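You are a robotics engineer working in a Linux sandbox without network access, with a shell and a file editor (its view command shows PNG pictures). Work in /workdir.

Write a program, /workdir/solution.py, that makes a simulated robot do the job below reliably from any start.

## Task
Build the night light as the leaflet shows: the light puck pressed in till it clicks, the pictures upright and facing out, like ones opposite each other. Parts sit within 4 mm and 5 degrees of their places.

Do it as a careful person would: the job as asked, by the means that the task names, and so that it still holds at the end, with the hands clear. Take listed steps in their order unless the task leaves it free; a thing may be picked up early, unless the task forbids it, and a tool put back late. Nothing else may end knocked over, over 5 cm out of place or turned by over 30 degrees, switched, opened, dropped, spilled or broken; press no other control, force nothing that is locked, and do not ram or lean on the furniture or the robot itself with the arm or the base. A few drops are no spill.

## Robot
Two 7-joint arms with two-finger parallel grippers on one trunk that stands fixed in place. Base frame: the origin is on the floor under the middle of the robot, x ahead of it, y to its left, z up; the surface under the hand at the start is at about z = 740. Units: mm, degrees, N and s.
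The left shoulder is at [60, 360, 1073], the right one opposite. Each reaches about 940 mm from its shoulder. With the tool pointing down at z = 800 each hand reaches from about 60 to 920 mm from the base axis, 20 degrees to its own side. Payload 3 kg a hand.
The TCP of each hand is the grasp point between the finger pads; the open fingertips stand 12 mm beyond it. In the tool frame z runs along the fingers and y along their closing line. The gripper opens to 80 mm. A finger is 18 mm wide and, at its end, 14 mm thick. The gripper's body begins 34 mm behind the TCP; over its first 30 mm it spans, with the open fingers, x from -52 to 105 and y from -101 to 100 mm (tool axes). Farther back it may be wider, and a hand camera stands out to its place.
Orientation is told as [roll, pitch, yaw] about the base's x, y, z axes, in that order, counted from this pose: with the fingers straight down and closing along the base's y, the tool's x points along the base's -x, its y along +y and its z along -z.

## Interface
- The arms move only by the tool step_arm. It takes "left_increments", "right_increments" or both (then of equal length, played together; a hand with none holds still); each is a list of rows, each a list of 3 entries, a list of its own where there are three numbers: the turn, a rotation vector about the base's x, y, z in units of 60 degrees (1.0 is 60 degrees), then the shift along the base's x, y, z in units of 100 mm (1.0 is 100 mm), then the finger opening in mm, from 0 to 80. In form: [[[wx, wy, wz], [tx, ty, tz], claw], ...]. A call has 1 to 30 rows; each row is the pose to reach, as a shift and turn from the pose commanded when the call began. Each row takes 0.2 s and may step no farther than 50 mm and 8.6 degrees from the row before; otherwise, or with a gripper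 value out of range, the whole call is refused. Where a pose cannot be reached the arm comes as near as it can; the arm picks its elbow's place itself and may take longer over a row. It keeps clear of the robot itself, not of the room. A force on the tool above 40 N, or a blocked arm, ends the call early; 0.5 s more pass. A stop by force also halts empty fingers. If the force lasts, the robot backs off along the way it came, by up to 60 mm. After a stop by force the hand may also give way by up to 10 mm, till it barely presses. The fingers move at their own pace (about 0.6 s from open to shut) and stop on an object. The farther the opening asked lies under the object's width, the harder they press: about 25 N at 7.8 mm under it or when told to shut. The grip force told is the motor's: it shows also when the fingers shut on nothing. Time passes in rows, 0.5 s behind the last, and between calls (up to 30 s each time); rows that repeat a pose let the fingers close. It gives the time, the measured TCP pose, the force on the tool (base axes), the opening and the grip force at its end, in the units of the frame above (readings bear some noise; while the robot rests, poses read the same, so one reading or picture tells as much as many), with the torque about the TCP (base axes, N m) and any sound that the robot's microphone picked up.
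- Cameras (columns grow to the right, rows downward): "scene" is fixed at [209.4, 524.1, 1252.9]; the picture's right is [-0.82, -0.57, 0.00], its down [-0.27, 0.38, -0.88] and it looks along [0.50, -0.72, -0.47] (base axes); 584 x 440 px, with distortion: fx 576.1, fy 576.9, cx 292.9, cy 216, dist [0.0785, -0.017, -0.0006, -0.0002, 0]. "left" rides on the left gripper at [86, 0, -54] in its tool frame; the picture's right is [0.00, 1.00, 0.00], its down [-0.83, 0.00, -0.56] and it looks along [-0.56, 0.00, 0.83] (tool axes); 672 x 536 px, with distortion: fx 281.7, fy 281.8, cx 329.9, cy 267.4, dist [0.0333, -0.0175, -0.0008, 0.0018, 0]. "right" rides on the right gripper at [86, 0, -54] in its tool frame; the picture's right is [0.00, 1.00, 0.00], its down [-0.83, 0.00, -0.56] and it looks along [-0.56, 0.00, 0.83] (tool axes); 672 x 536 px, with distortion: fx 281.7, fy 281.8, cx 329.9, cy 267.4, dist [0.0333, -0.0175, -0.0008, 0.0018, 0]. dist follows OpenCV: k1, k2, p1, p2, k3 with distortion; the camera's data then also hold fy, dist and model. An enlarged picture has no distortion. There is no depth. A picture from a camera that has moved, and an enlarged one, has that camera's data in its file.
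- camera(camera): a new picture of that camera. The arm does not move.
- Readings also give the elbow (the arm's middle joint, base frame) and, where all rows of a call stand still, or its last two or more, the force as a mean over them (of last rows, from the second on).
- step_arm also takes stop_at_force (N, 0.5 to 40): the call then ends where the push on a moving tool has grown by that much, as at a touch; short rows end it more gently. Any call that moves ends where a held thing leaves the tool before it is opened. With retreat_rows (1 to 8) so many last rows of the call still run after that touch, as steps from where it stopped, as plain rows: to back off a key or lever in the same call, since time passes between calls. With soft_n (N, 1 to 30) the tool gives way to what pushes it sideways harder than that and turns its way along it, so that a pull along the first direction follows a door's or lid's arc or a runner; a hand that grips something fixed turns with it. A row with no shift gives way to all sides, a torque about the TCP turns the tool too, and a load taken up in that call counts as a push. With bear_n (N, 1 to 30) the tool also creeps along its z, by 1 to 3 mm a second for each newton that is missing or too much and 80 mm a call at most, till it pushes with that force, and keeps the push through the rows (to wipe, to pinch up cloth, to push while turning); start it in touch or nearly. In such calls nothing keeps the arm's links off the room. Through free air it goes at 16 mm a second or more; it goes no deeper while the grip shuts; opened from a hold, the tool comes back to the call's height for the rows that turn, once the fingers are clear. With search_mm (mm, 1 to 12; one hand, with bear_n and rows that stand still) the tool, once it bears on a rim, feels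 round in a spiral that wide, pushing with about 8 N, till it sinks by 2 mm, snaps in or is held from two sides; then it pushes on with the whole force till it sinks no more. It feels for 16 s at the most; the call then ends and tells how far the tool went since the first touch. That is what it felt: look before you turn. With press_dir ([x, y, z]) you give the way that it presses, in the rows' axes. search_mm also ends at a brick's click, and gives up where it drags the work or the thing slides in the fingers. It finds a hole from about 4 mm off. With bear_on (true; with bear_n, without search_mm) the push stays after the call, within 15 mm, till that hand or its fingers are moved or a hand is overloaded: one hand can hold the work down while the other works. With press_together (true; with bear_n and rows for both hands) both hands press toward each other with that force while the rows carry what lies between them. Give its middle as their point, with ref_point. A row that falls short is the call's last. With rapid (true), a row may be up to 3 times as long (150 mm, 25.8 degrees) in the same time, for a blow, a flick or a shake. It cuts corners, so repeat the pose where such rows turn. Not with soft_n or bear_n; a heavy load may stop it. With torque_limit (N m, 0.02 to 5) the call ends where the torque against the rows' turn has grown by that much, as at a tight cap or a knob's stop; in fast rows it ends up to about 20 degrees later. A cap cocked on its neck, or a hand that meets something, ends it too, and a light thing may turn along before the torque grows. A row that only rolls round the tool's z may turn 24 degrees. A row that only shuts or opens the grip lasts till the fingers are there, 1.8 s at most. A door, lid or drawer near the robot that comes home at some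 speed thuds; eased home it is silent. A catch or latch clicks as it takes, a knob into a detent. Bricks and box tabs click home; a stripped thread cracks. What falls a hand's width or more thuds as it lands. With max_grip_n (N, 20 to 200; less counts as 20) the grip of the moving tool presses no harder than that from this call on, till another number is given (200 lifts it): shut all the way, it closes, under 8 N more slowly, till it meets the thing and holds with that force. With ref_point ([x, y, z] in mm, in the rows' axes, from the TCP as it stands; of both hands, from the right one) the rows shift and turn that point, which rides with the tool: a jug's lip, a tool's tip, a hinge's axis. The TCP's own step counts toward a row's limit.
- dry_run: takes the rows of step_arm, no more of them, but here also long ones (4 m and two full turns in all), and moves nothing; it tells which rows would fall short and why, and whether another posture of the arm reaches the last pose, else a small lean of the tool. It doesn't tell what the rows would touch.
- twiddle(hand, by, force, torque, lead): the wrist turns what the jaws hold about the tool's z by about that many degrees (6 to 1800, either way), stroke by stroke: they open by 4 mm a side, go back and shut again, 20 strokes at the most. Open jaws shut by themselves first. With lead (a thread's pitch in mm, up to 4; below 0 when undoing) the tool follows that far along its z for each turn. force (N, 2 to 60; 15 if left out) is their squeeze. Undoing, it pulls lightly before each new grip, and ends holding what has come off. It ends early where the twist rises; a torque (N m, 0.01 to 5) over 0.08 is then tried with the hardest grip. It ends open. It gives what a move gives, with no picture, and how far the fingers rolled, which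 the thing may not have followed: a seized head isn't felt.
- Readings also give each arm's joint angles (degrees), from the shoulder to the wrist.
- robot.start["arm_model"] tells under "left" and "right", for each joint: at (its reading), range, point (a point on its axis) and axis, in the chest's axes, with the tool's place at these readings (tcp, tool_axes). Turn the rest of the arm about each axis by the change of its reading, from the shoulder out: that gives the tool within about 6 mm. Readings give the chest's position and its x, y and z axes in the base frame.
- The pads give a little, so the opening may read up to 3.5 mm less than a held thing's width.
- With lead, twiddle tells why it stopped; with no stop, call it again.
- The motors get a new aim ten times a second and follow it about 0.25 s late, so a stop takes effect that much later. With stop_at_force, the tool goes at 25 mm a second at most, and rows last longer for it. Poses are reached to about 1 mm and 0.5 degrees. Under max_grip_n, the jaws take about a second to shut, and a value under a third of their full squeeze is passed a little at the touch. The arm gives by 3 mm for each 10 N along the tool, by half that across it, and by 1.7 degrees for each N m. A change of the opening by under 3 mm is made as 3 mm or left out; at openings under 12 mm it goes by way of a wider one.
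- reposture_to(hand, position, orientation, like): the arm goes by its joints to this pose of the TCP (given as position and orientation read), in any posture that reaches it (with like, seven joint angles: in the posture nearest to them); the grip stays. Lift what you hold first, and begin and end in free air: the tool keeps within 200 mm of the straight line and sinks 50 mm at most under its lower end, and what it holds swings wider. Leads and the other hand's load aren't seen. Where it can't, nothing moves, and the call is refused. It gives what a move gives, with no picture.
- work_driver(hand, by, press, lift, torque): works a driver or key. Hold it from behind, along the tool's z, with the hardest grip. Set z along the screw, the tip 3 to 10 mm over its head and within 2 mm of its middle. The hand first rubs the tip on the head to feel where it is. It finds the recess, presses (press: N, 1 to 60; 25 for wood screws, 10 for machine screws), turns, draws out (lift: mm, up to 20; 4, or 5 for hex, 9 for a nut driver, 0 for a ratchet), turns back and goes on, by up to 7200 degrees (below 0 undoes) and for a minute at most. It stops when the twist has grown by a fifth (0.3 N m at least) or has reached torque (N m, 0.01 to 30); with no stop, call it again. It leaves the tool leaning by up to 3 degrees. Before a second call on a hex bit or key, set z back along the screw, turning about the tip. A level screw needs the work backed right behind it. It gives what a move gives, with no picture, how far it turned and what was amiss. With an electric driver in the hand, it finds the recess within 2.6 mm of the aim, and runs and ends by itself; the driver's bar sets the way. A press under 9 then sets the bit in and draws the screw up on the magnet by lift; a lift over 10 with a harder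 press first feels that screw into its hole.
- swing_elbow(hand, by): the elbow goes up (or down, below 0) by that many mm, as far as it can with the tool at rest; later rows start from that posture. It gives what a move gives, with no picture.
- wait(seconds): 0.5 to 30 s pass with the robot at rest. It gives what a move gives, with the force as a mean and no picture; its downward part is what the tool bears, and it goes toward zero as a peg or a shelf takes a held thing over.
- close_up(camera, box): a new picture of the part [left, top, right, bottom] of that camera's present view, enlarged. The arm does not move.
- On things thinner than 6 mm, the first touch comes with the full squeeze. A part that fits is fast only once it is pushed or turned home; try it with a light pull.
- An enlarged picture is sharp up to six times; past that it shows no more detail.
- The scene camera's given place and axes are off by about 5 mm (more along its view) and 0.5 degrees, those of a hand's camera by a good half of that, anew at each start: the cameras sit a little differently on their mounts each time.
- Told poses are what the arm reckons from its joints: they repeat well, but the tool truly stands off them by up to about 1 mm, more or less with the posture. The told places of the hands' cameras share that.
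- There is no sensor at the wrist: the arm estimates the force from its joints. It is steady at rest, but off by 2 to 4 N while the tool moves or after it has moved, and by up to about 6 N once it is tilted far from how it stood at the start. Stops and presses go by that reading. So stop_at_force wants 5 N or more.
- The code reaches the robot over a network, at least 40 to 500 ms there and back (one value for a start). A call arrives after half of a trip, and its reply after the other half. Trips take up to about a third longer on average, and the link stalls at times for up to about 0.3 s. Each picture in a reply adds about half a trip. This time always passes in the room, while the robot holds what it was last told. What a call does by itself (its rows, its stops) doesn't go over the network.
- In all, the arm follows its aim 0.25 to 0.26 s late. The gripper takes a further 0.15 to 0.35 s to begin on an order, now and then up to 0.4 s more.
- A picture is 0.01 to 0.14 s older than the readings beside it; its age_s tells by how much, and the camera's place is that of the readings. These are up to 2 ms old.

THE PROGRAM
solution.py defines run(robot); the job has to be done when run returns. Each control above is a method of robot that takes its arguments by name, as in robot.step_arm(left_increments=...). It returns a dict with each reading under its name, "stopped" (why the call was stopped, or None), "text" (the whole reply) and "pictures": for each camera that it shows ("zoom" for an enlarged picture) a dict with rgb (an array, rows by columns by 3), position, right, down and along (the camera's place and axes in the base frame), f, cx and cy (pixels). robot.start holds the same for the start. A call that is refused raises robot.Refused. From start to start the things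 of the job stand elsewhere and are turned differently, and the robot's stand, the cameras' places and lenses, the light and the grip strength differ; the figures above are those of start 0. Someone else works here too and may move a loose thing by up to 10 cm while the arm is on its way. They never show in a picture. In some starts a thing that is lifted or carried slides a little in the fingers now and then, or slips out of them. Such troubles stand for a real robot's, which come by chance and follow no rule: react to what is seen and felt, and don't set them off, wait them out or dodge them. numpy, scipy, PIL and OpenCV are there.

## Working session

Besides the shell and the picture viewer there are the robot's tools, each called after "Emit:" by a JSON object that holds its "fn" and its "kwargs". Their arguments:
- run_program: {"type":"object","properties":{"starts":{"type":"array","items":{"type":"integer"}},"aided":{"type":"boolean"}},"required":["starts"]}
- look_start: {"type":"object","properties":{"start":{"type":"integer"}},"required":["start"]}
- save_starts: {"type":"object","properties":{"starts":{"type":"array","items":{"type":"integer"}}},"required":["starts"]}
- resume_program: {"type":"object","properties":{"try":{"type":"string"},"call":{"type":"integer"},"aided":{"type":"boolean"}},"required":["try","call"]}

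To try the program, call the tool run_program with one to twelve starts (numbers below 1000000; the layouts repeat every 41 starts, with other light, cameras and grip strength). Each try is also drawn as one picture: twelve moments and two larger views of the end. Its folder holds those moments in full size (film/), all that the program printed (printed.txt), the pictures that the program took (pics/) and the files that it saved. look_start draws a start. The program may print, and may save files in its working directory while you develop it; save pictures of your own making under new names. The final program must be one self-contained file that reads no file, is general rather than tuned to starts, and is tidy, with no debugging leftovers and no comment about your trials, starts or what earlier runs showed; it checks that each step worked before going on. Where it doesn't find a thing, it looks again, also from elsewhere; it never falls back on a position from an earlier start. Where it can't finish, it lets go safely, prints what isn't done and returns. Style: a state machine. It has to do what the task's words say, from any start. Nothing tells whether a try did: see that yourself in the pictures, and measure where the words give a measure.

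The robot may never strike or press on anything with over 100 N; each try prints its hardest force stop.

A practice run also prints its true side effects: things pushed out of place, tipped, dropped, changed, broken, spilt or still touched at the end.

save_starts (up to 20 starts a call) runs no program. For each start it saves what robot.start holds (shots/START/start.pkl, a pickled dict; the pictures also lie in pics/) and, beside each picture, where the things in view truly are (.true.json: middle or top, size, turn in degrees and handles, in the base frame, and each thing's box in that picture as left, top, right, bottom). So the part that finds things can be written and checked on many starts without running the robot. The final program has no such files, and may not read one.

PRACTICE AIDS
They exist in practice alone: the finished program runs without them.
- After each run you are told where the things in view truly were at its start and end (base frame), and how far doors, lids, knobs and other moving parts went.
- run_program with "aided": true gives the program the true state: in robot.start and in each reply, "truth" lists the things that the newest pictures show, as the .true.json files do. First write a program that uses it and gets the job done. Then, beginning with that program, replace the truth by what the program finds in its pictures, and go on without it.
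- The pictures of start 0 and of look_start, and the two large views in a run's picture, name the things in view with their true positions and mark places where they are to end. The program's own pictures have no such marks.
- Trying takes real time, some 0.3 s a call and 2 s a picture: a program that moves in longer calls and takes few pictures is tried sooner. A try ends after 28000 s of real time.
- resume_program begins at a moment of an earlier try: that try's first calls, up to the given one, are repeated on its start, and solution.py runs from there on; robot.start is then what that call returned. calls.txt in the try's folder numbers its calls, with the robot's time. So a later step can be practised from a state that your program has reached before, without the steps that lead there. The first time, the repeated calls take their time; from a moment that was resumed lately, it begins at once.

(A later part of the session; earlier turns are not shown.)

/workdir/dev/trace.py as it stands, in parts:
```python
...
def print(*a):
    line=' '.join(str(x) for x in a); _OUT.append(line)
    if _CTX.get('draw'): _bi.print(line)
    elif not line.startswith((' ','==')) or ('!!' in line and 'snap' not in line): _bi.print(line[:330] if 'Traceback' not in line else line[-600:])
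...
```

```bash
cd /workdir && sed -n 330,760p src/60_job.py
```

```text
    def find_standing(self, part):
        """Finds the part closely, from above its grip if it shows from there; a panel aslant, to see its face."""
        hand, grip = self.eye, self.choose_grip(part)
        above = lifted(grip, part.kind.overhang + 52)
        if part.kind is PANEL_KIND:
            above = tool_pose(above[:3, 3], tool_yaw(grip) - wrap(tool_yaw(grip)) / 2)
        while self.clearance(hand.shapes(above)) < 10:
            above = lifted(above, 10)
        spots = [above] + [hand.aimed(part.middle, 230, yaw, 0) for yaw in (0, 45, -45, 90, -90)]
        spots += [hand.aimed(part.middle, 300, yaw * hand.sign, -20) for yaw in (-45, -30, -60)]
        spots = [spot for spot in spots if hand.reaches(spot, 2) and self.shows(part, spot) > 0.4] or [above]
        self.travel(hand, spots[(self.visits[State.LOCATE, part] - 1) % len(spots)])
        frame, view = self.sight(part, (10, 24))
        if part.slot is not None and distance(frame, part.tray.frame @ part.slot) < 12:
            self.set_tray(part.tray, shifted(part.tray.frame, (*(frame - part.tray.frame @ part.slot)[:2, 3], 0)))
        return frame, view

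    def look_round(self, point, span, points=None):
        """Views of a spot on the table from several sides."""
        hand, target, views = self.eye, np.array([*point[:2], TABLE_Z + 30]), []
        spots = [hand.aimed(target, span, yaw * hand.sign, pitch) for yaw, pitch in self.SIDES]
        for spot in sorted([spot for spot in spots if hand.reaches(spot, 2)][:4], key=hand.unwrapped_yaw):
            self.travel(hand, spot)
            views.append(self.look(hand, points))
        if not views:
            raise Trouble(f"the {hand.side} hand cannot look there")
        return views

    def guess_attitude(self, part, views):
        """The likeliest pose of a part that may lie anyhow round where it was last touched."""
        others = self.screens(part, *self.trays, *([] if part.kind is ROOF_KIND else [self.base]))
        twins = [screen for screen in others if screen[0].colour == part.shape.colour]
        cloud = Cloud(views, self.last_touch, part.shape.colour, twins, others)
        found = [cloud.best(part.shape, radius) for radius in (30, 100, 210)]
        guesses = [frame for frame, score in found if score > 0.08]
        return clearly_best([refine(views, part.shape, frame, (5, 5, 5, 8, 8, 8), pose(part.shape.middle),
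                                    self.screens(part), (3, 2, 1.4, 1, 1)) for frame in [part.frame] + guesses])[0]

    def size_up(self, part, guess):
        """Looks closely, from several sides, at a part that may lie anyhow; returns its pose and a view."""
        shape, pivot, screens, fits = part.shape, pose(part.shape.middle), self.screens(part), []
        views = self.look_round(place(guess, shape.middle), 260, outline(shape, guess, 20))
        for flip, spin in itertools.product((0, 180), set(part.kind.period * np.arange(4) / 4)):
            way = guess @ pivot @ pose(turn=(flip, 0, 0)) @ upright((0, 0, 0), spin) @ inverse(pivot)
            way = search(views, shape, way, (5, 5, 16, 0, 0, 0), pivot, screens)
            fits.append(refine(views, shape, way, (3, 3, 3, 4, 4, 8), pivot, screens, (1.4, 1, 0.7, 0.7, 0.5)))
        frame, support = max(fits, key=lambda found: found[1] - angle(found[0], part.frame) / 6000)
        if support < 0.7:
            raise Trouble(f"the {part.name} was not made out")
        return frame, views[0]

    def sort_panel(self, panel, view):
        """Reads which way the panel faces, and gives it the seat opposite its like or beside the first panel."""
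        colour, figure = read_panel(view, panel.frame, self.screens(panel))
        colours = [each.colour for each in self.parts if each.colour] + [colour]
        if colours.count(colour) > 2:
            raise Trouble("the panel's colour was not made out")
        if figure != (place(inverse(panel.frame), view.frame[:3, 3])[0] < 0):
            panel.frame, panel.slot = panel.frame @ HALF_TURN, panel.slot @ HALF_TURN
        panel.colour, panel.seat = colour, PANEL_SEATS[(colour != colours[0]) + 2 * (colours.count(colour) - 1)]

    def view_seat(self):
        """The seat's pose and views of the part, taken from the same spot so that the arm's own errors cancel."""
        part = self.part
        if self.hand is self.left:
            self.find_base(5)
            return self.base.frame @ part.seat, [self.look(self.eye, outline(part.shape, part.frame, 5))]
        seat = self.base.frame @ part.seat
        posts, frame = (GATE, seat) if part.kind is PANEL_KIND else (CORNER_POSTS, lifted(self.base.frame, BASE_TOP))
        points = np.vstack([outline(posts, frame, 6), outline(part.shape, part.frame, 6)])
        screens = self.screens(*[each for each in self.parts if each.kind is POST_KIND])
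        views = [self.look(hand, points) for hand in (self.right, self.left) if not hand.dazzled]
        seen, support, second = frame, 1.0, 1.0
        if part.kind is PANEL_KIND and not self.right.dazzled:
            seen, support = fit(views[:1], posts, frame, (4, 4, 0, 0, 0, 2), (2, 2, 0.5, 0, 0, 2), screens=screens)
        if not self.left.dazzled:
            watched, second = fit(views[-1:], posts, seen, (5, 5, 3, 0, 0, 0), (2, 2, 2, 0, 0, 0.3), screens=screens)
            views[-1].frame = seen @ inverse(watched) @ views[-1].frame
        if min(support, second) < 0.55:
            raise Trouble("the posts are not where they were")
        return seen @ inverse(frame) @ seat, views

    def find_held(self, views):
        """The pose of the part in the fingers, where it may have slid or turned."""
        part, hand = self.part, self.hand
        doubt, slide = (3, 1, 3, 0.5, 3, 2 if part.kind.period else 0), part.kind.overhang / 2 + 5

        def fit_held(slip, spans):
            guess = hand.tool @ slip @ self.hold
            return fit(views, part.shape, guess, spans, doubt, inverse(self.hold), self.screens(part))

        found = clearly_best([fit_held(pose(), (4, 0, 4, 0, 4, 0)),
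                              fit_held(pose((0, 0, slide)), (8, 0, slide + 3, 0, 0, 0))])
        for turn in [(0, 0, 0)] + [turn for by in (7, -7, 14, -14) for turn in ((0, by, 0), (0, 0, by))]:
            if found[1] < 0.78:
                found = clearly_best([found, fit_held(pose((0, 0, slide), turn), (12, 0, slide + 3, 0, 4, 0))])
        if found[1] < 0.55:
            raise Trouble(f"the {part.name} was not made out in the fingers")
        return found[0]

    def measure(self):
        """Finds the seat, and how the part lies in the fingers; a held panel shows its face only to the other hand."""
        part, hand = self.part, self.hand
        part.frame = hand.tool @ self.hold
        seat, views = self.view_seat()
        if not (part.kind is PANEL_KIND and self.left.dazzled):
            part.frame = self.find_held(views)
            self.hold = inverse(hand.tool) @ part.frame
        turn = wrap(yaw_of(part.frame) - yaw_of(seat))
        self.seat = seat @ upright((0, 0, 0), turn - wrap(turn, part.kind.period) if part.kind.period else turn)

    # Planning

    def clearance(self, solids, *but):
        """The least gap between these (shape, frame) pairs and the table or anything on it."""
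        least = 30.0
        for shape, frame in solids:
            least = min(least, place(frame, shape.corners)[:, 2].min() - TABLE_Z + 5)
            for thing in self.things(*but):
                if distance(frame, thing.frame) < 300:
                    least = min(least, gap_between(shape, frame, thing.shape, thing.frame))
        return least

    def roomiest(self, options, part):
        """The first of the tool poses that leaves the hand room on its way down, else the one with the most, else None.

        A tight pose is better than one with more slant.
        """
        hand, opening, best, most = self.hand, part.kind.claw, None, 1.0
        for tool in options:
            if most > 2.5 and slant_of(tool) > slant_of(best) + 5:
                break
            solids = [solid for rise in (0, 25, 50) for solid in hand.shapes(lifted(tool, rise), opening)]
            room = self.clearance(solids, part)
            if room > most and hand.gets_to(tool):
                best, most = tool, room
            if most > 5:
                break
        return best

    def grips(self, part, hand, pitches=(0, -14, 14, -26, 26), drops=(0,), rises=(0,)):
        """Tool poses within the hand's reach that grip the part; the handiest first.

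        Drops move the grip toward the part's foot, rises away from the table.
        """
        kind, tools = part.kind, []
        for pitch, rise, drop, yaw in itertools.product(pitches, rises, drops, kind.grip_yaws):
            tool = part.frame @ tool_pose((0, 0, kind.grip_height + min(abs(pitch), 26) / 14 - drop), yaw, pitch)
            sunk = TABLE_Z + self.floor_at(tool) + 3 - place(tool, finger_pads(kind.claw).corners)[:, 2].min()
            if slant_of(tool) < 50 and abs(tool[2, 1]) < 0.2:
                tools.append(lifted(tool, max(sunk, rise)))
        return sorted(filter(hand.works_at, tools), key=lambda tool: hand.awkwardness(tool, part.frame[:3, 2]))

    def placing(self, part, hold):
        """The handiest tool pose that puts the part, held like this, in its seat; None if there is none."""
        tools = filter(self.hand.works_at, [self.base.frame @ tool for tool in part.seatings(hold)])
        return self.roomiest(sorted(tools, key=self.hand.awkwardness), part)

    def fitting_grip(self, part):
        """The handiest grip with which the part can be fitted; None if there is none."""
        grips = self.grips(part, self.hand, (-14, -26, -45, -55)) if part.lying else self.grips(part, self.hand)
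        useful = (grip for grip in grips if self.placing(part, inverse(grip) @ part.frame) is not None)
        return self.roomiest(useful, part)

    def choose_grip(self, part):
        """A grip for fitting the part or, if it lies badly, for moving it."""
        grip = self.fitting_grip(part)
        if grip is None and part.lying:
            grips = self.grips(part, self.hand, (90, -90, 70, -70, 110, -110, 135, -135),
                               part.kind.grip_height * np.array([0.3, 0, 0.6]), (0, 6, 11))
            grip = self.roomiest(sorted(grips, key=self.hand.awkwardness), part)
        if grip is None:
            raise Trouble(f"the {self.hand.side} hand has no way to get at the {part.name}")
        return grip

    def resting_place(self):
        """Where to lay down a part that was found lying, so that it can be taken again with a grip for fitting it."""
        part, axis = self.part, self.origin[:3, 2]
        middle = place(self.origin, part.shape.middle)
        level = turned(self.origin, middle, math.degrees(math.asin(axis[2])) * unit(np.cross(UP, axis)))
        thickness = middle[2] - place(level, part.shape.corners)[:, 2].min()
        for x, y, turn in itertools.product((-28, -50, -68), (0, 35, -35), range(0, 360, 30)):
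            spot = place(part.tray.frame, (x, y, TRAY_FLOOR + thickness))
            part.frame = shifted(turned(level, middle, (0, 0, turn)), spot - middle)
            tool = part.frame @ inverse(self.hold)
            room = self.clearance([(part.shape, part.frame), *self.hand.shapes(tool, part.kind.claw)], part)
            if room > 4 and self.hand.works_at(tool) and self.hand.gets_to(tool):
                grip = self.fitting_grip(part)
                if grip is not None and self.hand.reaches(grip, 50):
                    return part.frame
        return self.origin

    def demands(self):
        """For each square part to come: a hand, and tool poses on the base of which it has to reach one.

        The part is to be gripped as straight as it can be. A panel not yet read may face either way and need any seat.
        """
        cases = [part for part in self.parts if part.kind.period and not (part.fitted or part.unread or part.tilted)]
        cases += [dataclasses.replace(part, frame=part.frame @ upright((0, 0, 0), turn), seat=seat)
                  for part in self.parts if part.unread for turn in (0, 180) for seat in PANEL_SEATS]
        found = []
        for part in cases:
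            hand = self.hands[part.kind.side]
            grips = self.grips(part, hand)
            axis = part.frame[:3, 2]
            straight = [grip for grip in grips if slant_of(grip, axis) < slant_of(grips[0], axis) + 1]
            sure = [grip for grip in straight if hand.works_at(grip, 10)]
            holds = [inverse(grip) @ part.frame for grip in sure or straight]
            found.append((hand, [tool for hold in holds for tool in part.seatings(hold)]))
        return found

    def handles(self, hand):
        """Ways to move the base, the best first.

        The bare base is pinched between its recess and a side, or else dragged with shut fingers in the recess.
        """
        if self.parts[0].fitted:
            return [Handle(part, inverse(self.base.frame) @ grip, part.kind.width + 15, part.kind.width)
                    for part in self.parts[::-1] if part.fitted for grip in self.grips(part, hand)]
        slants = (0, 28.5), (25, 31), (-15, 30), (38, 31)
        pinches = [Handle(self.base, upright((0, 0, 0), side) @ tool_pose((0, 37, height), flip, pitch), 50, 35)
                   for pitch, height in slants for side in range(0, 360, 90) for flip in (0, 180)]
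        return pinches + [Handle(self.base, tool_pose((0, 0, height), yaw, pitch), 0, 0)
                          for pitch, height in slants for yaw in range(0, 360, 30)]

    def plan_slide(self, demands):
        """The nearest free spot for the base at which both hands can work all round it, with a hand and a handle.

        Where no single slide gets there, the spot is just nearer to the robot.
        """
        start, usable = self.base.frame, []
        lamp = [self.base, *[part for part in self.parts if part.fitted]]
        for hand in sorted(self.hands.values(), key=lambda each: -each.sign * start[1, 3]):
            for handle in self.handles(hand):
                leeway = self.clearance(hand.shapes(start @ handle.tool, handle.claw), handle.thing)
                if leeway > 4 and hand.works_at(start @ handle.tool, 5) and not hand.dazzled:
                    usable.append((hand, handle, min(10, leeway - 1)))
        moves = sorted(itertools.product(range(-300, 21, 10), range(-150, 151, 10), range(-36, 37, 6)),
                       key=lambda move: math.hypot(move[0], move[1]) + 1.5 * abs(move[2]))
        aims = [(move, demands, margin) for margin in (16, 6) for move in moves]
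        aims += [(move, [], 10) for move in moves if move[0] <= -100]

        def room(frame):
            return min(gap_between(BASE, frame, thing.shape, thing.frame) for thing in self.things(*lamp))

        at_start = room(start)
        for (x, y, turn), needs, margin in aims:
            spot = shifted(start, (x, y, 0)) @ upright((0, 0, 0), turn)
            on_table = place(spot, BASE.corners)[:, 0].min() > self.table_edge + 30
            if not (on_table and workable(needs, spot, margin) and room(spot) > margin):
                continue
            way = [between(start, spot, share) for share in np.linspace(0, 1, 6)]
            if any(room(frame) < min(margin / 2, at_start - 1) for frame in way):
                continue
            for hand, handle, leeway in usable:
                if (handle.width or not turn) and hand.reaches(spot @ handle.tool) and all(
                        self.clearance(hand.shapes(frame @ handle.tool, handle.claw), *lamp) > leeway for frame in way):
                    return spot, hand, handle
        raise Trouble("there is no spot for the base that both hands reach")

    # Getting about

    def cruise_height(self, hand, *tools):
        """The height of the TCP at which the hand and its load pass over everything."""
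        carried = (self.part,) if hand.load else ()
        tops = [place(thing.frame, thing.shape.corners)[:, 2].max() for thing in self.things(*carried)]
        corners = np.vstack([shape.corners for shape, _ in hand.shapes()]
                            + [place(self.hold, part.shape.corners) for part in carried])
        hanging = -min((corners @ tool[2, :3]).min() for tool in tools)
        return max(tops, default=TABLE_Z + 150) + 18 + sum(part.kind.overhang for part in carried) + hanging

    def travel(self, hand, goal):
        height = max(self.cruise_height(hand, hand.tool, goal), min(hand.tool[2, 3], goal[2, 3]))
        hand.rise_to(height)
        if hand.twisted and not hand.load:
            hand.unwind()
        hand.cross_to(lifted(goal, max(height - goal[2, 3], 0)))
        if goal[2, 3] < height:
            hand.move(goal)

    def park(self, hand):
        if not hand.resting:
            self.travel(hand, hand.rest)

    def stand_by(self):
        """The idle hand goes to watch the lamp across its corner, farther off for a second attempt, or it rests."""
        idle = self.other(self.hand)
        side = np.clip(135 + wrap(idle.sign * yaw_of(self.base.frame), 90), 105, 165)
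        span = 340 + 40 * min(self.visits[State.CARRY, self.part], 2)
        spot = idle.aimed(place(self.base.frame, (0, 0, 115)), span, idle.sign * (side - 180), -33)
        if idle.dazzled or (self.hand is self.left and not self.left.dazzled):
            self.park(idle)
        elif distance(idle.tool, spot) > 20:
            self.travel(idle, spot)

    def step_away(self):
        self.hand.move(lifted(self.hand.tool, self.part.kind.overhang + 18), 10)
        self.hand.open(80)
        self.hand.move(lifted(self.hand.tool, 35))

    def back_off(self, hand):
        """Lifts the hand clear; an empty hand first lets go of anything that it may touch."""
        if not hand.load:
            hand.open(min(80, hand.opening + 8))
        hand.rise_to(TABLE_Z + 200, 20)
        if not hand.load:
            hand.open(80)

    # States

    def survey(self):
        """Looks over the table from above, from more and more spots until everything is found."""
        part, views, missing = self.part, [], self.trays
        hands = sorted((self.hand, self.other(self.hand)), key=lambda hand: hand.resting)
        self.back_off(self.hand)
        for count in range(len(self.SURVEY_SPOTS)):
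            spots = self.SURVEY_SPOTS[(self.visits[State.SURVEY, part] - 1 + count) % len(self.SURVEY_SPOTS)]
            for hand in hands:
                x, y, pitch = spots[hand is self.right]
                self.travel(hand, tool_pose((x, y, 1070), 0, pitch))
                if hand.white is None:
                    hand.calibrate()
            if self.left.white is not None and self.right.white is not None:
                views += [self.overview(hand) for hand in hands]
                if self.hand.load:
                    part.frame = self.hand.tool @ self.hold
                    for view in views[-2:]:
                        view.hands.append((part.shape, part.frame, 5.0))
                missing = self.take_stock(views)
                if not missing:
                    break
        astray = part.sought and not part.fitted and not self.hand.load
        if any(thing is not part or not astray for thing in missing):
            raise Trouble("not found: " + ", ".join(thing.name for thing in missing))
        return State.SEEK if astray and (missing or part.tilted or part.slot is not None) else State.MAKE_ROOM

    def seek(self):
        """Looks from several sides for a part that may have fallen over: first widely, then closely."""
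        self.park(self.other(self.eye))
        guess = self.guess_attitude(self.part, self.look_round(self.last_touch, 290))
        self.part.frame, _ = self.size_up(self.part, guess)
        return State.MAKE_ROOM

    def make_room(self):
        """Slides the base, as little as will do, to where both hands can work all round it."""
        if self.hand.load:
            return State.NEXT_PART if self.visits[State.CARRY, self.part] % 3 else State.PUT_BACK
        demands = self.demands()
        if workable(demands, self.base.frame, 8 if self.visits[State.MAKE_ROOM, self.parts[0]] == 1 else 2):
            return State.NEXT_PART
        spot, self.hand, handle = self.plan_slide(demands)
        hand = self.hand
        self.park(self.other(hand))
        hand.open(80)
        self.travel(hand, lifted(self.base.frame @ handle.tool, 100))
        self.find_base(10)
        hand.open(handle.claw)
        tool = upright((*self.base.frame[:2, 3], TABLE_Z), yaw_of(self.base.frame)) @ handle.tool
        hand.settle(lifted(tool, 22))
        self.find_base(2)
        if hand.feel(tool, 8, 2):
            hand.grip(25)
            if abs(hand.opening - handle.width) < 3:
                hand.feel(spot @ handle.tool, 15, 5)
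                moved = hand.tool @ inverse(handle.tool)
                self.set_base(upright((*moved[:2, 3], TABLE_Z), yaw_of(moved)))
            hand.open(handle.claw)
        hand.move(lifted(hand.tool, 100))
        hand.open(80)
        self.find_base(22)
        return State.MAKE_ROOM

    def next_part(self):
        """Chooses the next part by the leaflet; one that has fallen over or is hemmed in comes after its like."""
        waiting = [part for part in self.parts if not part.fitted]
        if not waiting:
            return State.WITHDRAW
        like = [part for part in waiting if part.kind is waiting[0].kind]
        self.hand = self.hands[like[0].kind.side]
        if like[0].kind is POST_KIND:
            for post in like:
                post.seat = POST_SEATS[-len(like)]
        if not self.hand.load:
            self.part = next((part for part in like if not part.lying and self.fitting_grip(part) is not None), like[0])
        self.stand_by()
        return State.CARRY if self.hand.load else State.LOCATE

    def locate(self):
        """Finds the part closely, reads it if it is a panel, and chooses a grip."""
        part = self.part
        part.sought, self.last_touch = True, part.middle
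        self.hand.open(80)
        if self.hand.dazzled:
            self.park(self.hand)
        part.frame, view = self.size_up(part, part.frame) if part.tilted else self.find_standing(part)
        if part.unread:
            self.sort_panel(part, view)
        self.stand_by()
        self.grasp_pose = self.choose_grip(part)
        return State.GRASP

    def grasp(self):
        """Looks once more just above the part, comes down by feel, and checks the width of what the fingers hold."""
        part, hand, kind = self.part, self.hand, self.part.kind
        hand.open(kind.claw)
        if angle(hand.tool, self.grasp_pose) > 8 or distance(hand.tool, self.grasp_pose) > kind.overhang + 70:
            self.travel(hand, lifted(self.grasp_pose, kind.overhang + 52))
        hand.move(lifted(self.grasp_pose, kind.overhang + 38))
        hand.settle(lifted(self.grasp_pose, kind.overhang + 18))
        seen = self.sight(part, (2,))[0] if not hand.dazzled and self.shows(part, hand.tool) > 0.4 else part.frame
        if distance(seen, part.frame) > (8 if kind is PANEL_KIND else 4) or not hand.feel(self.grasp_pose, 8, 4):
            raise Trouble(f"the {part.name} is not between the fingers")
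        hand.settle(self.grasp_pose)
        hand.grip(kind.squeeze)
        if abs(hand.opening - kind.width) > 2.2:
            raise Trouble(f"the fingers did not close on the {part.name}")
        hand.load, hand.sounds = hand.opening, ""
        self.origin, self.hold = part.frame, inverse(self.grasp_pose) @ part.frame
        hand.move(lifted(self.grasp_pose, 24), 8)
        return State.CARRY

    def carry(self):
        """Brings the part over its seat, if it can be fitted as it is held."""
        kind, tool = self.part.kind, self.placing(self.part, self.hold)
        if tool is None:
            return State.PUT_BACK
        self.travel(self.hand, lifted(tool, kind.entry + kind.overhang + 18))
        return State.ALIGN

    def align(self):
```

```bash
cd /workdir && sed -n 760,900p src/60_job.py; cat build.py; ls dev
```

```text
    def align(self):
        """Brings the part just above its seat, until the pictures confirm that it is there."""
        part, hover = self.part, self.part.kind.entry + 5
        for _ in range(5):
            self.measure()
            self.hand.settle(lifted(self.seat, hover) @ inverse(self.hold), 8)
            if distance(part.frame, lifted(self.seat, hover)) < 1.5:
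                return State.INSERT
        raise Trouble(f"the {part.name} would not line up")

    def insert(self):
        """Lowers the part by feel, and lets go only once it has reached the depth of its seat."""
        part, hand = self.part, self.hand
        tool = self.seat @ inverse(self.hold)
        entered = hand.feel(lifted(tool, max(part.kind.entry - 5, 1)), 8, 1.5)
        if entered and part.kind.entry > 10:
            entered = hand.feel(lifted(tool, 3), 10, 4)
        if entered:
            hand.feel(lifted(tool, -4), 8, 1.0)
        if hand.tool[2, 3] - tool[2, 3] > (4.5 if part.kind is PUCK_KIND else 2.5):
            hand.move(lifted(tool, part.kind.entry + 8), 8)
            return State.ALIGN
        hand.open(part.kind.width + 8)
        part.frame = self.seat
        return State.PRESS if part.kind is PUCK_KIND else State.CHECK

    def press(self):
        """Presses on the puck with a fingertip on each side of its light, harder and harder until it clicks."""
        hand = self.hand
        tool = tool_pose(place(self.seat, (0, 0, PUCK_TOP + 12)), tool_yaw(hand.tool))
        hand.move(lifted(hand.tool, 8), 8)
        hand.settle(lifted(tool, 5))
        for depth in range(3, 40, 3):
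            if "snap" in hand.sounds or not hand.try_move(lifted(tool, -depth), 1.5):
                break
        self.part.fitted = "snap" in hand.sounds
        hand.move(lifted(tool, 5), 8)
        if not self.part.fitted:
            raise Trouble("the puck did not click")
        self.step_away()
        return State.NEXT_PART

    def check(self):
        """Looks whether the part sits in its seat; if it stands off, it is taken again."""
        part = self.part
        self.step_away()
        if self.hand is self.right:
            self.find_base(4)
        seat, views = self.view_seat()
        sideways, turn = (0 if part.kind is PANEL_KIND else 1), (2 if part.kind.period else 0)
        doubt, screens = (2, 2 * sideways, 2, 1, 1, turn), self.screens(part)
        seated = refine(views, part.shape, seat, doubt, screens=screens)
        proud = fit(views, part.shape, lifted(seat, 6), (3, 3 * sideways, 9, 0, 0, 0), doubt, screens=screens)
        frame, support = clearly_best([seated, proud])
        if support < 0.55 or distance(frame, seat) > 3.5 or angle(frame, seat) > 4:
            raise Trouble(f"the {part.name} does not sit in its seat")
        part.fitted, part.frame = True, seat
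        return State.NEXT_PART

    def put_back(self):
        """Lowers the held part by feel to where it was taken from or, if it was lying, to a handier place."""
        if self.origin[2, 2] < 0.8:
            self.origin = self.resting_place()
        tool = self.origin @ inverse(self.hold)
        self.travel(self.hand, lifted(tool, 24))
        self.hand.feel(lifted(tool, -2), 8, 1.5)
        self.hand.open(self.part.kind.width + 8)
        self.part.frame, self.last_touch = self.origin, tool[:3, 3]
        return State.SURVEY

    def give_up(self):
        """Sets down whatever is held."""
        if self.hand.load:
            self.put_back()
        return State.WITHDRAW

    def withdraw(self):
        """Takes both hands clear."""
        for hand in (self.hand, self.other(self.hand)):
            self.back_off(hand)
            self.park(hand)
        return State.DONE


def run(robot):
    Job(robot).run()
import glob,sys
text='\n\n'.join(open(f).read().strip('\n')+'\n' for f in sorted(glob.glob('/workdir/src/*.py')))
if len(sys.argv)>1:
    for extra in sys.argv[1:]: text+='\n\n'+open(f'/workdir/dev/{extra}.py').read()
open('/workdir/solution.py','w').write(text)
c1.py
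c2.py
c3.py
cal.pkl
close_test.py
data.py
dazzle_left.py
dazzle_right.py
drops.py
dropset.py
e1.py
e2.py
e3.py
e4.py
e5.py
explib.py
expo.py
f1.py
f2.py
far_test.py
find_test.py
fits.py
judge.py
knocks.py
lay.py
lib.py
lie_test.py
m1.py
m2.py
m3.py
m4.py
m5.py
m6.py
m7.py
mounts.pkl
moves.py
plan_cmp.py
plan_test.py
rec.py
replay.py
seg.py
show.py
slide_test.py
slides.py
slip.py
solution_v2.py
solution_v4_clean.py
solution_v5_clean.py
solution_v7_clean.py
steep.py
sub.py
t_face.py
trace.py
twist.py
```

View /workdir/runs/050_start33/film.png

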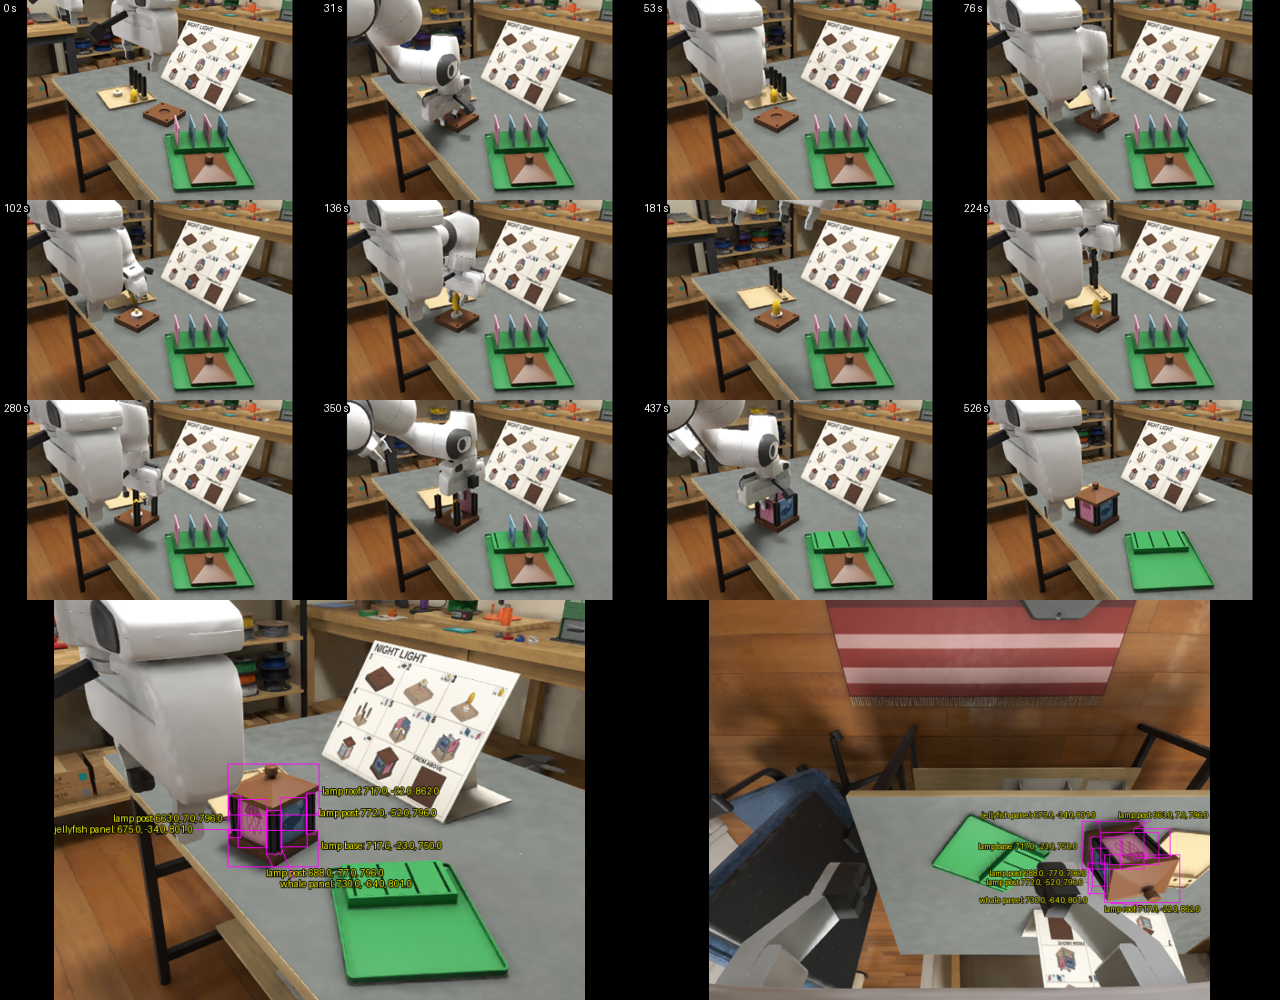

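```bash
cd /workdir && cat > solution.py <<'EOF'
def run(robot):
    print("stopped:", robot.start.get("stopped"))
    print(robot.start["text"])
EOF
```

```text
(no output)
```

Emit:
{"fn": "resume_program", "kwargs": {"try": "050_start33", "call": 79}}

```text
start 33: the program ran to its end; ended at 110 s after 0 calls; force stops 0; side effects: ll flame is still touched; picture: runs/051_start33/film.png
truly, at the start (base frame, mm): lamp base middle [819.0, -48.0, 750.0], turned 17.0 degrees; yellow diffuser middle [784.0, 117.0, 772.0], turned -101.0 degrees; lamp post middle [843.0, 240.0, 794.0], turned -97.0 degrees; lamp post middle [838.0, 196.0, 794.0], turned -97.0 degrees; lamp post middle [832.0, 153.0, 794.0], turned -97.0 degrees; lamp post middle [827.0, 109.0, 794.0], turned -97.0 degrees; whale panel middle [862.0, -286.0, 785.0], turned -119.0 degrees; jellyfish panel middle [822.0, -263.0, 785.0], turned -119.0 degrees; jellyfish panel middle [742.0, -218.0, 785.0], turned -119.0 degrees; whale panel middle [782.0, -241.0, 785.0], turned -119.0 degrees; lamp roof middle [744.0, -355.0, 768.0], turned -119.0 degrees; light puck middle [754.0, 204.0, 761.0], turned 137.0 degrees; green lamp tray middle [770.0, -309.0, 751.0], turned -119.0 degrees; beige lamp tray middle [780.0, 181.0, 749.0], turned -97.0 degrees
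truly, at the end (base frame, mm): lamp base middle [717.0, -23.0, 750.0], turned 17.0 degrees; yellow diffuser middle [714.0, -21.0, 917.0], turned 23.0 degrees; lamp post middle [843.0, 240.0, 794.0], turned -97.0 degrees; lamp post middle [838.0, 196.0, 794.0], turned -97.0 degrees; lamp post middle [832.0, 153.0, 794.0], turned -97.0 degrees; lamp post middle [827.0, 109.0, 794.0], turned -97.0 degrees; whale panel middle [862.0, -286.0, 785.0], turned -119.0 degrees; jellyfish panel middle [822.0, -263.0, 785.0], turned -119.0 degrees; jellyfish panel middle [742.0, -218.0, 785.0], turned -119.0 degrees; whale panel middle [782.0, -241.0, 785.0], turned -119.0 degrees; lamp roof middle [744.0, -355.0, 768.0], turned -119.0 degrees; light puck middle [717.0, -23.0, 771.0], turned 135.0 degrees; beige lamp tray middle [780.0, 181.0, 749.0], turned -97.0 degrees; green lamp tray middle [770.0, -309.0, 751.0], turned -119.0 degrees; night light leaflet middle [1116.0, 64.0, 873.0], turned -91.0 degrees
stopped: None
clock: 109.9
left_position: [713.8, -21.2, 917.5]
left_orientation: [0.1, 14.0, -55.8]
left_force: [-0.3, -1.5, 0.3]
left_torque: [0.06, -0.13, 0.01]
left_opening: 28.1
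left_grasp_force: 22.4
left_joint angles: [30.6, 69.5, 4.4, 28.0, -9.7, 95.3, -23.0]
left_elbow: [336.0, 189.1, 1106.0]
left hand out of reach, approached as far as the arm can: row 18 (row 18: the arm is stretched; short by 2.0 mm and 7.0 degrees)
right_position: [419.7, -399.7, 1059.8]
right_orientation: [0.1, 0.0, -0.1]
right_force: [0.3, -1.2, -1.4]
right_torque: [0.36, -0.11, -0.01]
right_opening: 79.9
right_grasp_force: 0.1
right_joint angles: [-15.7, -33.0, 8.8, 152.0, 5.6, 60.9, -10.8]
right_elbow: [-36.1, -320.1, 1381.9]
left joints allow a turn about the tool's z of: [190.0, -140.0]
chest position: [-0.1, 0.0, 1072.9]
chest axes: [[1.0, 0.0, 0.0001], [0.0, 1.0, 0.0], [-0.0001, 0.0, 1.0]]
```

Emit:
{"fn": "resume_program", "kwargs": {"try": "050_start33", "call": 120}}

```text
start 33: the program ran to its end; ended at 167 s after 0 calls; force stops 0; side effects: ll post3 is still touched; picture: runs/052_start33/film.png
truly, at the start (base frame, mm): lamp base middle [819.0, -48.0, 750.0], turned 17.0 degrees; yellow diffuser middle [784.0, 117.0, 772.0], turned -101.0 degrees; lamp post middle [843.0, 240.0, 794.0], turned -97.0 degrees; lamp post middle [838.0, 196.0, 794.0], turned -97.0 degrees; lamp post middle [832.0, 153.0, 794.0], turned -97.0 degrees; lamp post middle [827.0, 109.0, 794.0], turned -97.0 degrees; whale panel middle [862.0, -286.0, 785.0], turned -119.0 degrees; jellyfish panel middle [822.0, -263.0, 785.0], turned -119.0 degrees; jellyfish panel middle [742.0, -218.0, 785.0], turned -119.0 degrees; whale panel middle [782.0, -241.0, 785.0], turned -119.0 degrees; lamp roof middle [744.0, -355.0, 768.0], turned -119.0 degrees; light puck middle [754.0, 204.0, 761.0], turned 137.0 degrees; green lamp tray middle [770.0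, -309.0, 751.0], turned -119.0 degrees; beige lamp tray middle [780.0, 181.0, 749.0], turned -97.0 degrees
truly, at the end (base frame, mm): lamp base middle [717.0, -23.0, 750.0], turned 17.0 degrees; yellow diffuser middle [717.0, -22.0, 800.0], turned 96.0 degrees; lamp post middle [843.0, 240.0, 794.0], turned -97.0 degrees; lamp post middle [838.0, 196.0, 794.0], turned -97.0 degrees; lamp post middle [832.0, 153.0, 794.0], turned -97.0 degrees; lamp post middle [825.0, 110.0, 931.0], turned -104.0 degrees; whale panel middle [862.0, -286.0, 785.0], turned -119.0 degrees; jellyfish panel middle [822.0, -263.0, 785.0], turned -119.0 degrees; jellyfish panel middle [742.0, -218.0, 785.0], turned -119.0 degrees; whale panel middle [782.0, -241.0, 785.0], turned -119.0 degrees; lamp roof middle [744.0, -355.0, 768.0], turned -119.0 degrees; light puck middle [717.0, -23.0, 771.0], turned 135.0 degrees; beige lamp tray middle [780.0, 181.0, 749.0], turned -97.0 degrees; night light leaflet middle [1116.0, 64.0, 873.0], turned -91.0 degrees; green lamp tray middle [770.0, -309.0, 751.0], turned -119.0 degrees
stopped: None
clock: 166.7
left_position: [824.7, 109.9, 958.8]
left_orientation: [-0.4, 14.1, 75.4]
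left_force: [1.1, 0.1, -1.5]
left_torque: [0.02, 0.13, 0.06]
left_opening: 15.8
left_grasp_force: 27.9
left_joint angles: [15.6, 70.2, -4.2, 23.6, 18.1, 86.2, 88.5]
left_elbow: [375.0, 278.1, 1103.0]
left hand out of reach, approached as far as the arm can: row 2 (row 2: the arm is stretched; short by 2.0 mm and 8.0 degrees)
right_position: [419.8, -400.2, 1061.0]
right_orientation: [0.0, 0.1, 0.0]
right_force: [-0.2, -0.3, -0.3]
right_torque: [0.15, -0.1, 0.12]
right_opening: 79.9
right_grasp_force: 0.1
right_joint angles: [-15.7, -33.0, 8.8, 151.8, 5.5, 61.1, -11.0]
right_elbow: [-36.1, -320.1, 1381.9]
left joints allow a turn about the tool's z of: [300.0, -30.0]
chest position: [-0.0, 0.1, 1072.9]
chest axes: [[1.0, 0.0, 0.0], [0.0, 1.0, -0.0001], [0.0, 0.0001, 1.0]]
```

```bash
cd /workdir && python3 build.py && cmp solution.py dev/solution_v7_clean.py && echo restored; ls runs | tail -3; for d in $(ls -d runs/* | tail -2); do echo == $d; cat $d/printed.txt; done
```

```text
restored
050_start40
051_start33
052_start33
== runs/051_start33
stopped: None
clock: 109.9
left_position: [713.8, -21.2, 917.5]
left_orientation: [0.1, 14.0, -55.8]
left_force: [-0.3, -1.5, 0.3]
left_torque: [0.06, -0.13, 0.01]
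left_opening: 28.1
left_grasp_force: 22.4
left_joint angles: [30.6, 69.5, 4.4, 28.0, -9.7, 95.3, -23.0]
left_elbow: [336.0, 189.1, 1106.0]
left hand out of reach, approached as far as the arm can: row 18 (row 18: the arm is stretched; short by 2.0 mm and 7.0 degrees)
right_position: [419.7, -399.7, 1059.8]
right_orientation: [0.1, 0.0, -0.1]
right_force: [0.3, -1.2, -1.4]
right_torque: [0.36, -0.11, -0.01]
right_opening: 79.9
right_grasp_force: 0.1
right_joint angles: [-15.7, -33.0, 8.8, 152.0, 5.6, 60.9, -10.8]
right_elbow: [-36.1, -320.1, 1381.9]
left joints allow a turn about the tool's z of: [190.0, -140.0]
chest position: [-0.1, 0.0, 1072.9]
chest axes: [[1.0, 0.0, 0.0001], [0.0, 1.0, 0.0], [-0.0001, 0.0, 1.0]]
== runs/052_start33
stopped: None
clock: 166.7
left_position: [824.7, 109.9, 958.8]
left_orientation: [-0.4, 14.1, 75.4]
left_force: [1.1, 0.1, -1.5]
left_torque: [0.02, 0.13, 0.06]
left_opening: 15.8
left_grasp_force: 27.9
left_joint angles: [15.6, 70.2, -4.2, 23.6, 18.1, 86.2, 88.5]
left_elbow: [375.0, 278.1, 1103.0]
left hand out of reach, approached as far as the arm can: row 2 (row 2: the arm is stretched; short by 2.0 mm and 8.0 degrees)
right_position: [419.8, -400.2, 1061.0]
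right_orientation: [0.0, 0.1, 0.0]
right_force: [-0.2, -0.3, -0.3]
right_torque: [0.15, -0.1, 0.12]
right_opening: 79.9
right_grasp_force: 0.1
right_joint angles: [-15.7, -33.0, 8.8, 151.8, 5.5, 61.1, -11.0]
right_elbow: [-36.1, -320.1, 1381.9]
left joints allow a turn about the tool's z of: [300.0, -30.0]
chest position: [-0.0, 0.1, 1072.9]
chest axes: [[1.0, 0.0, 0.0], [0.0, 1.0, -0.0001], [0.0, 0.0001, 1.0]]
```

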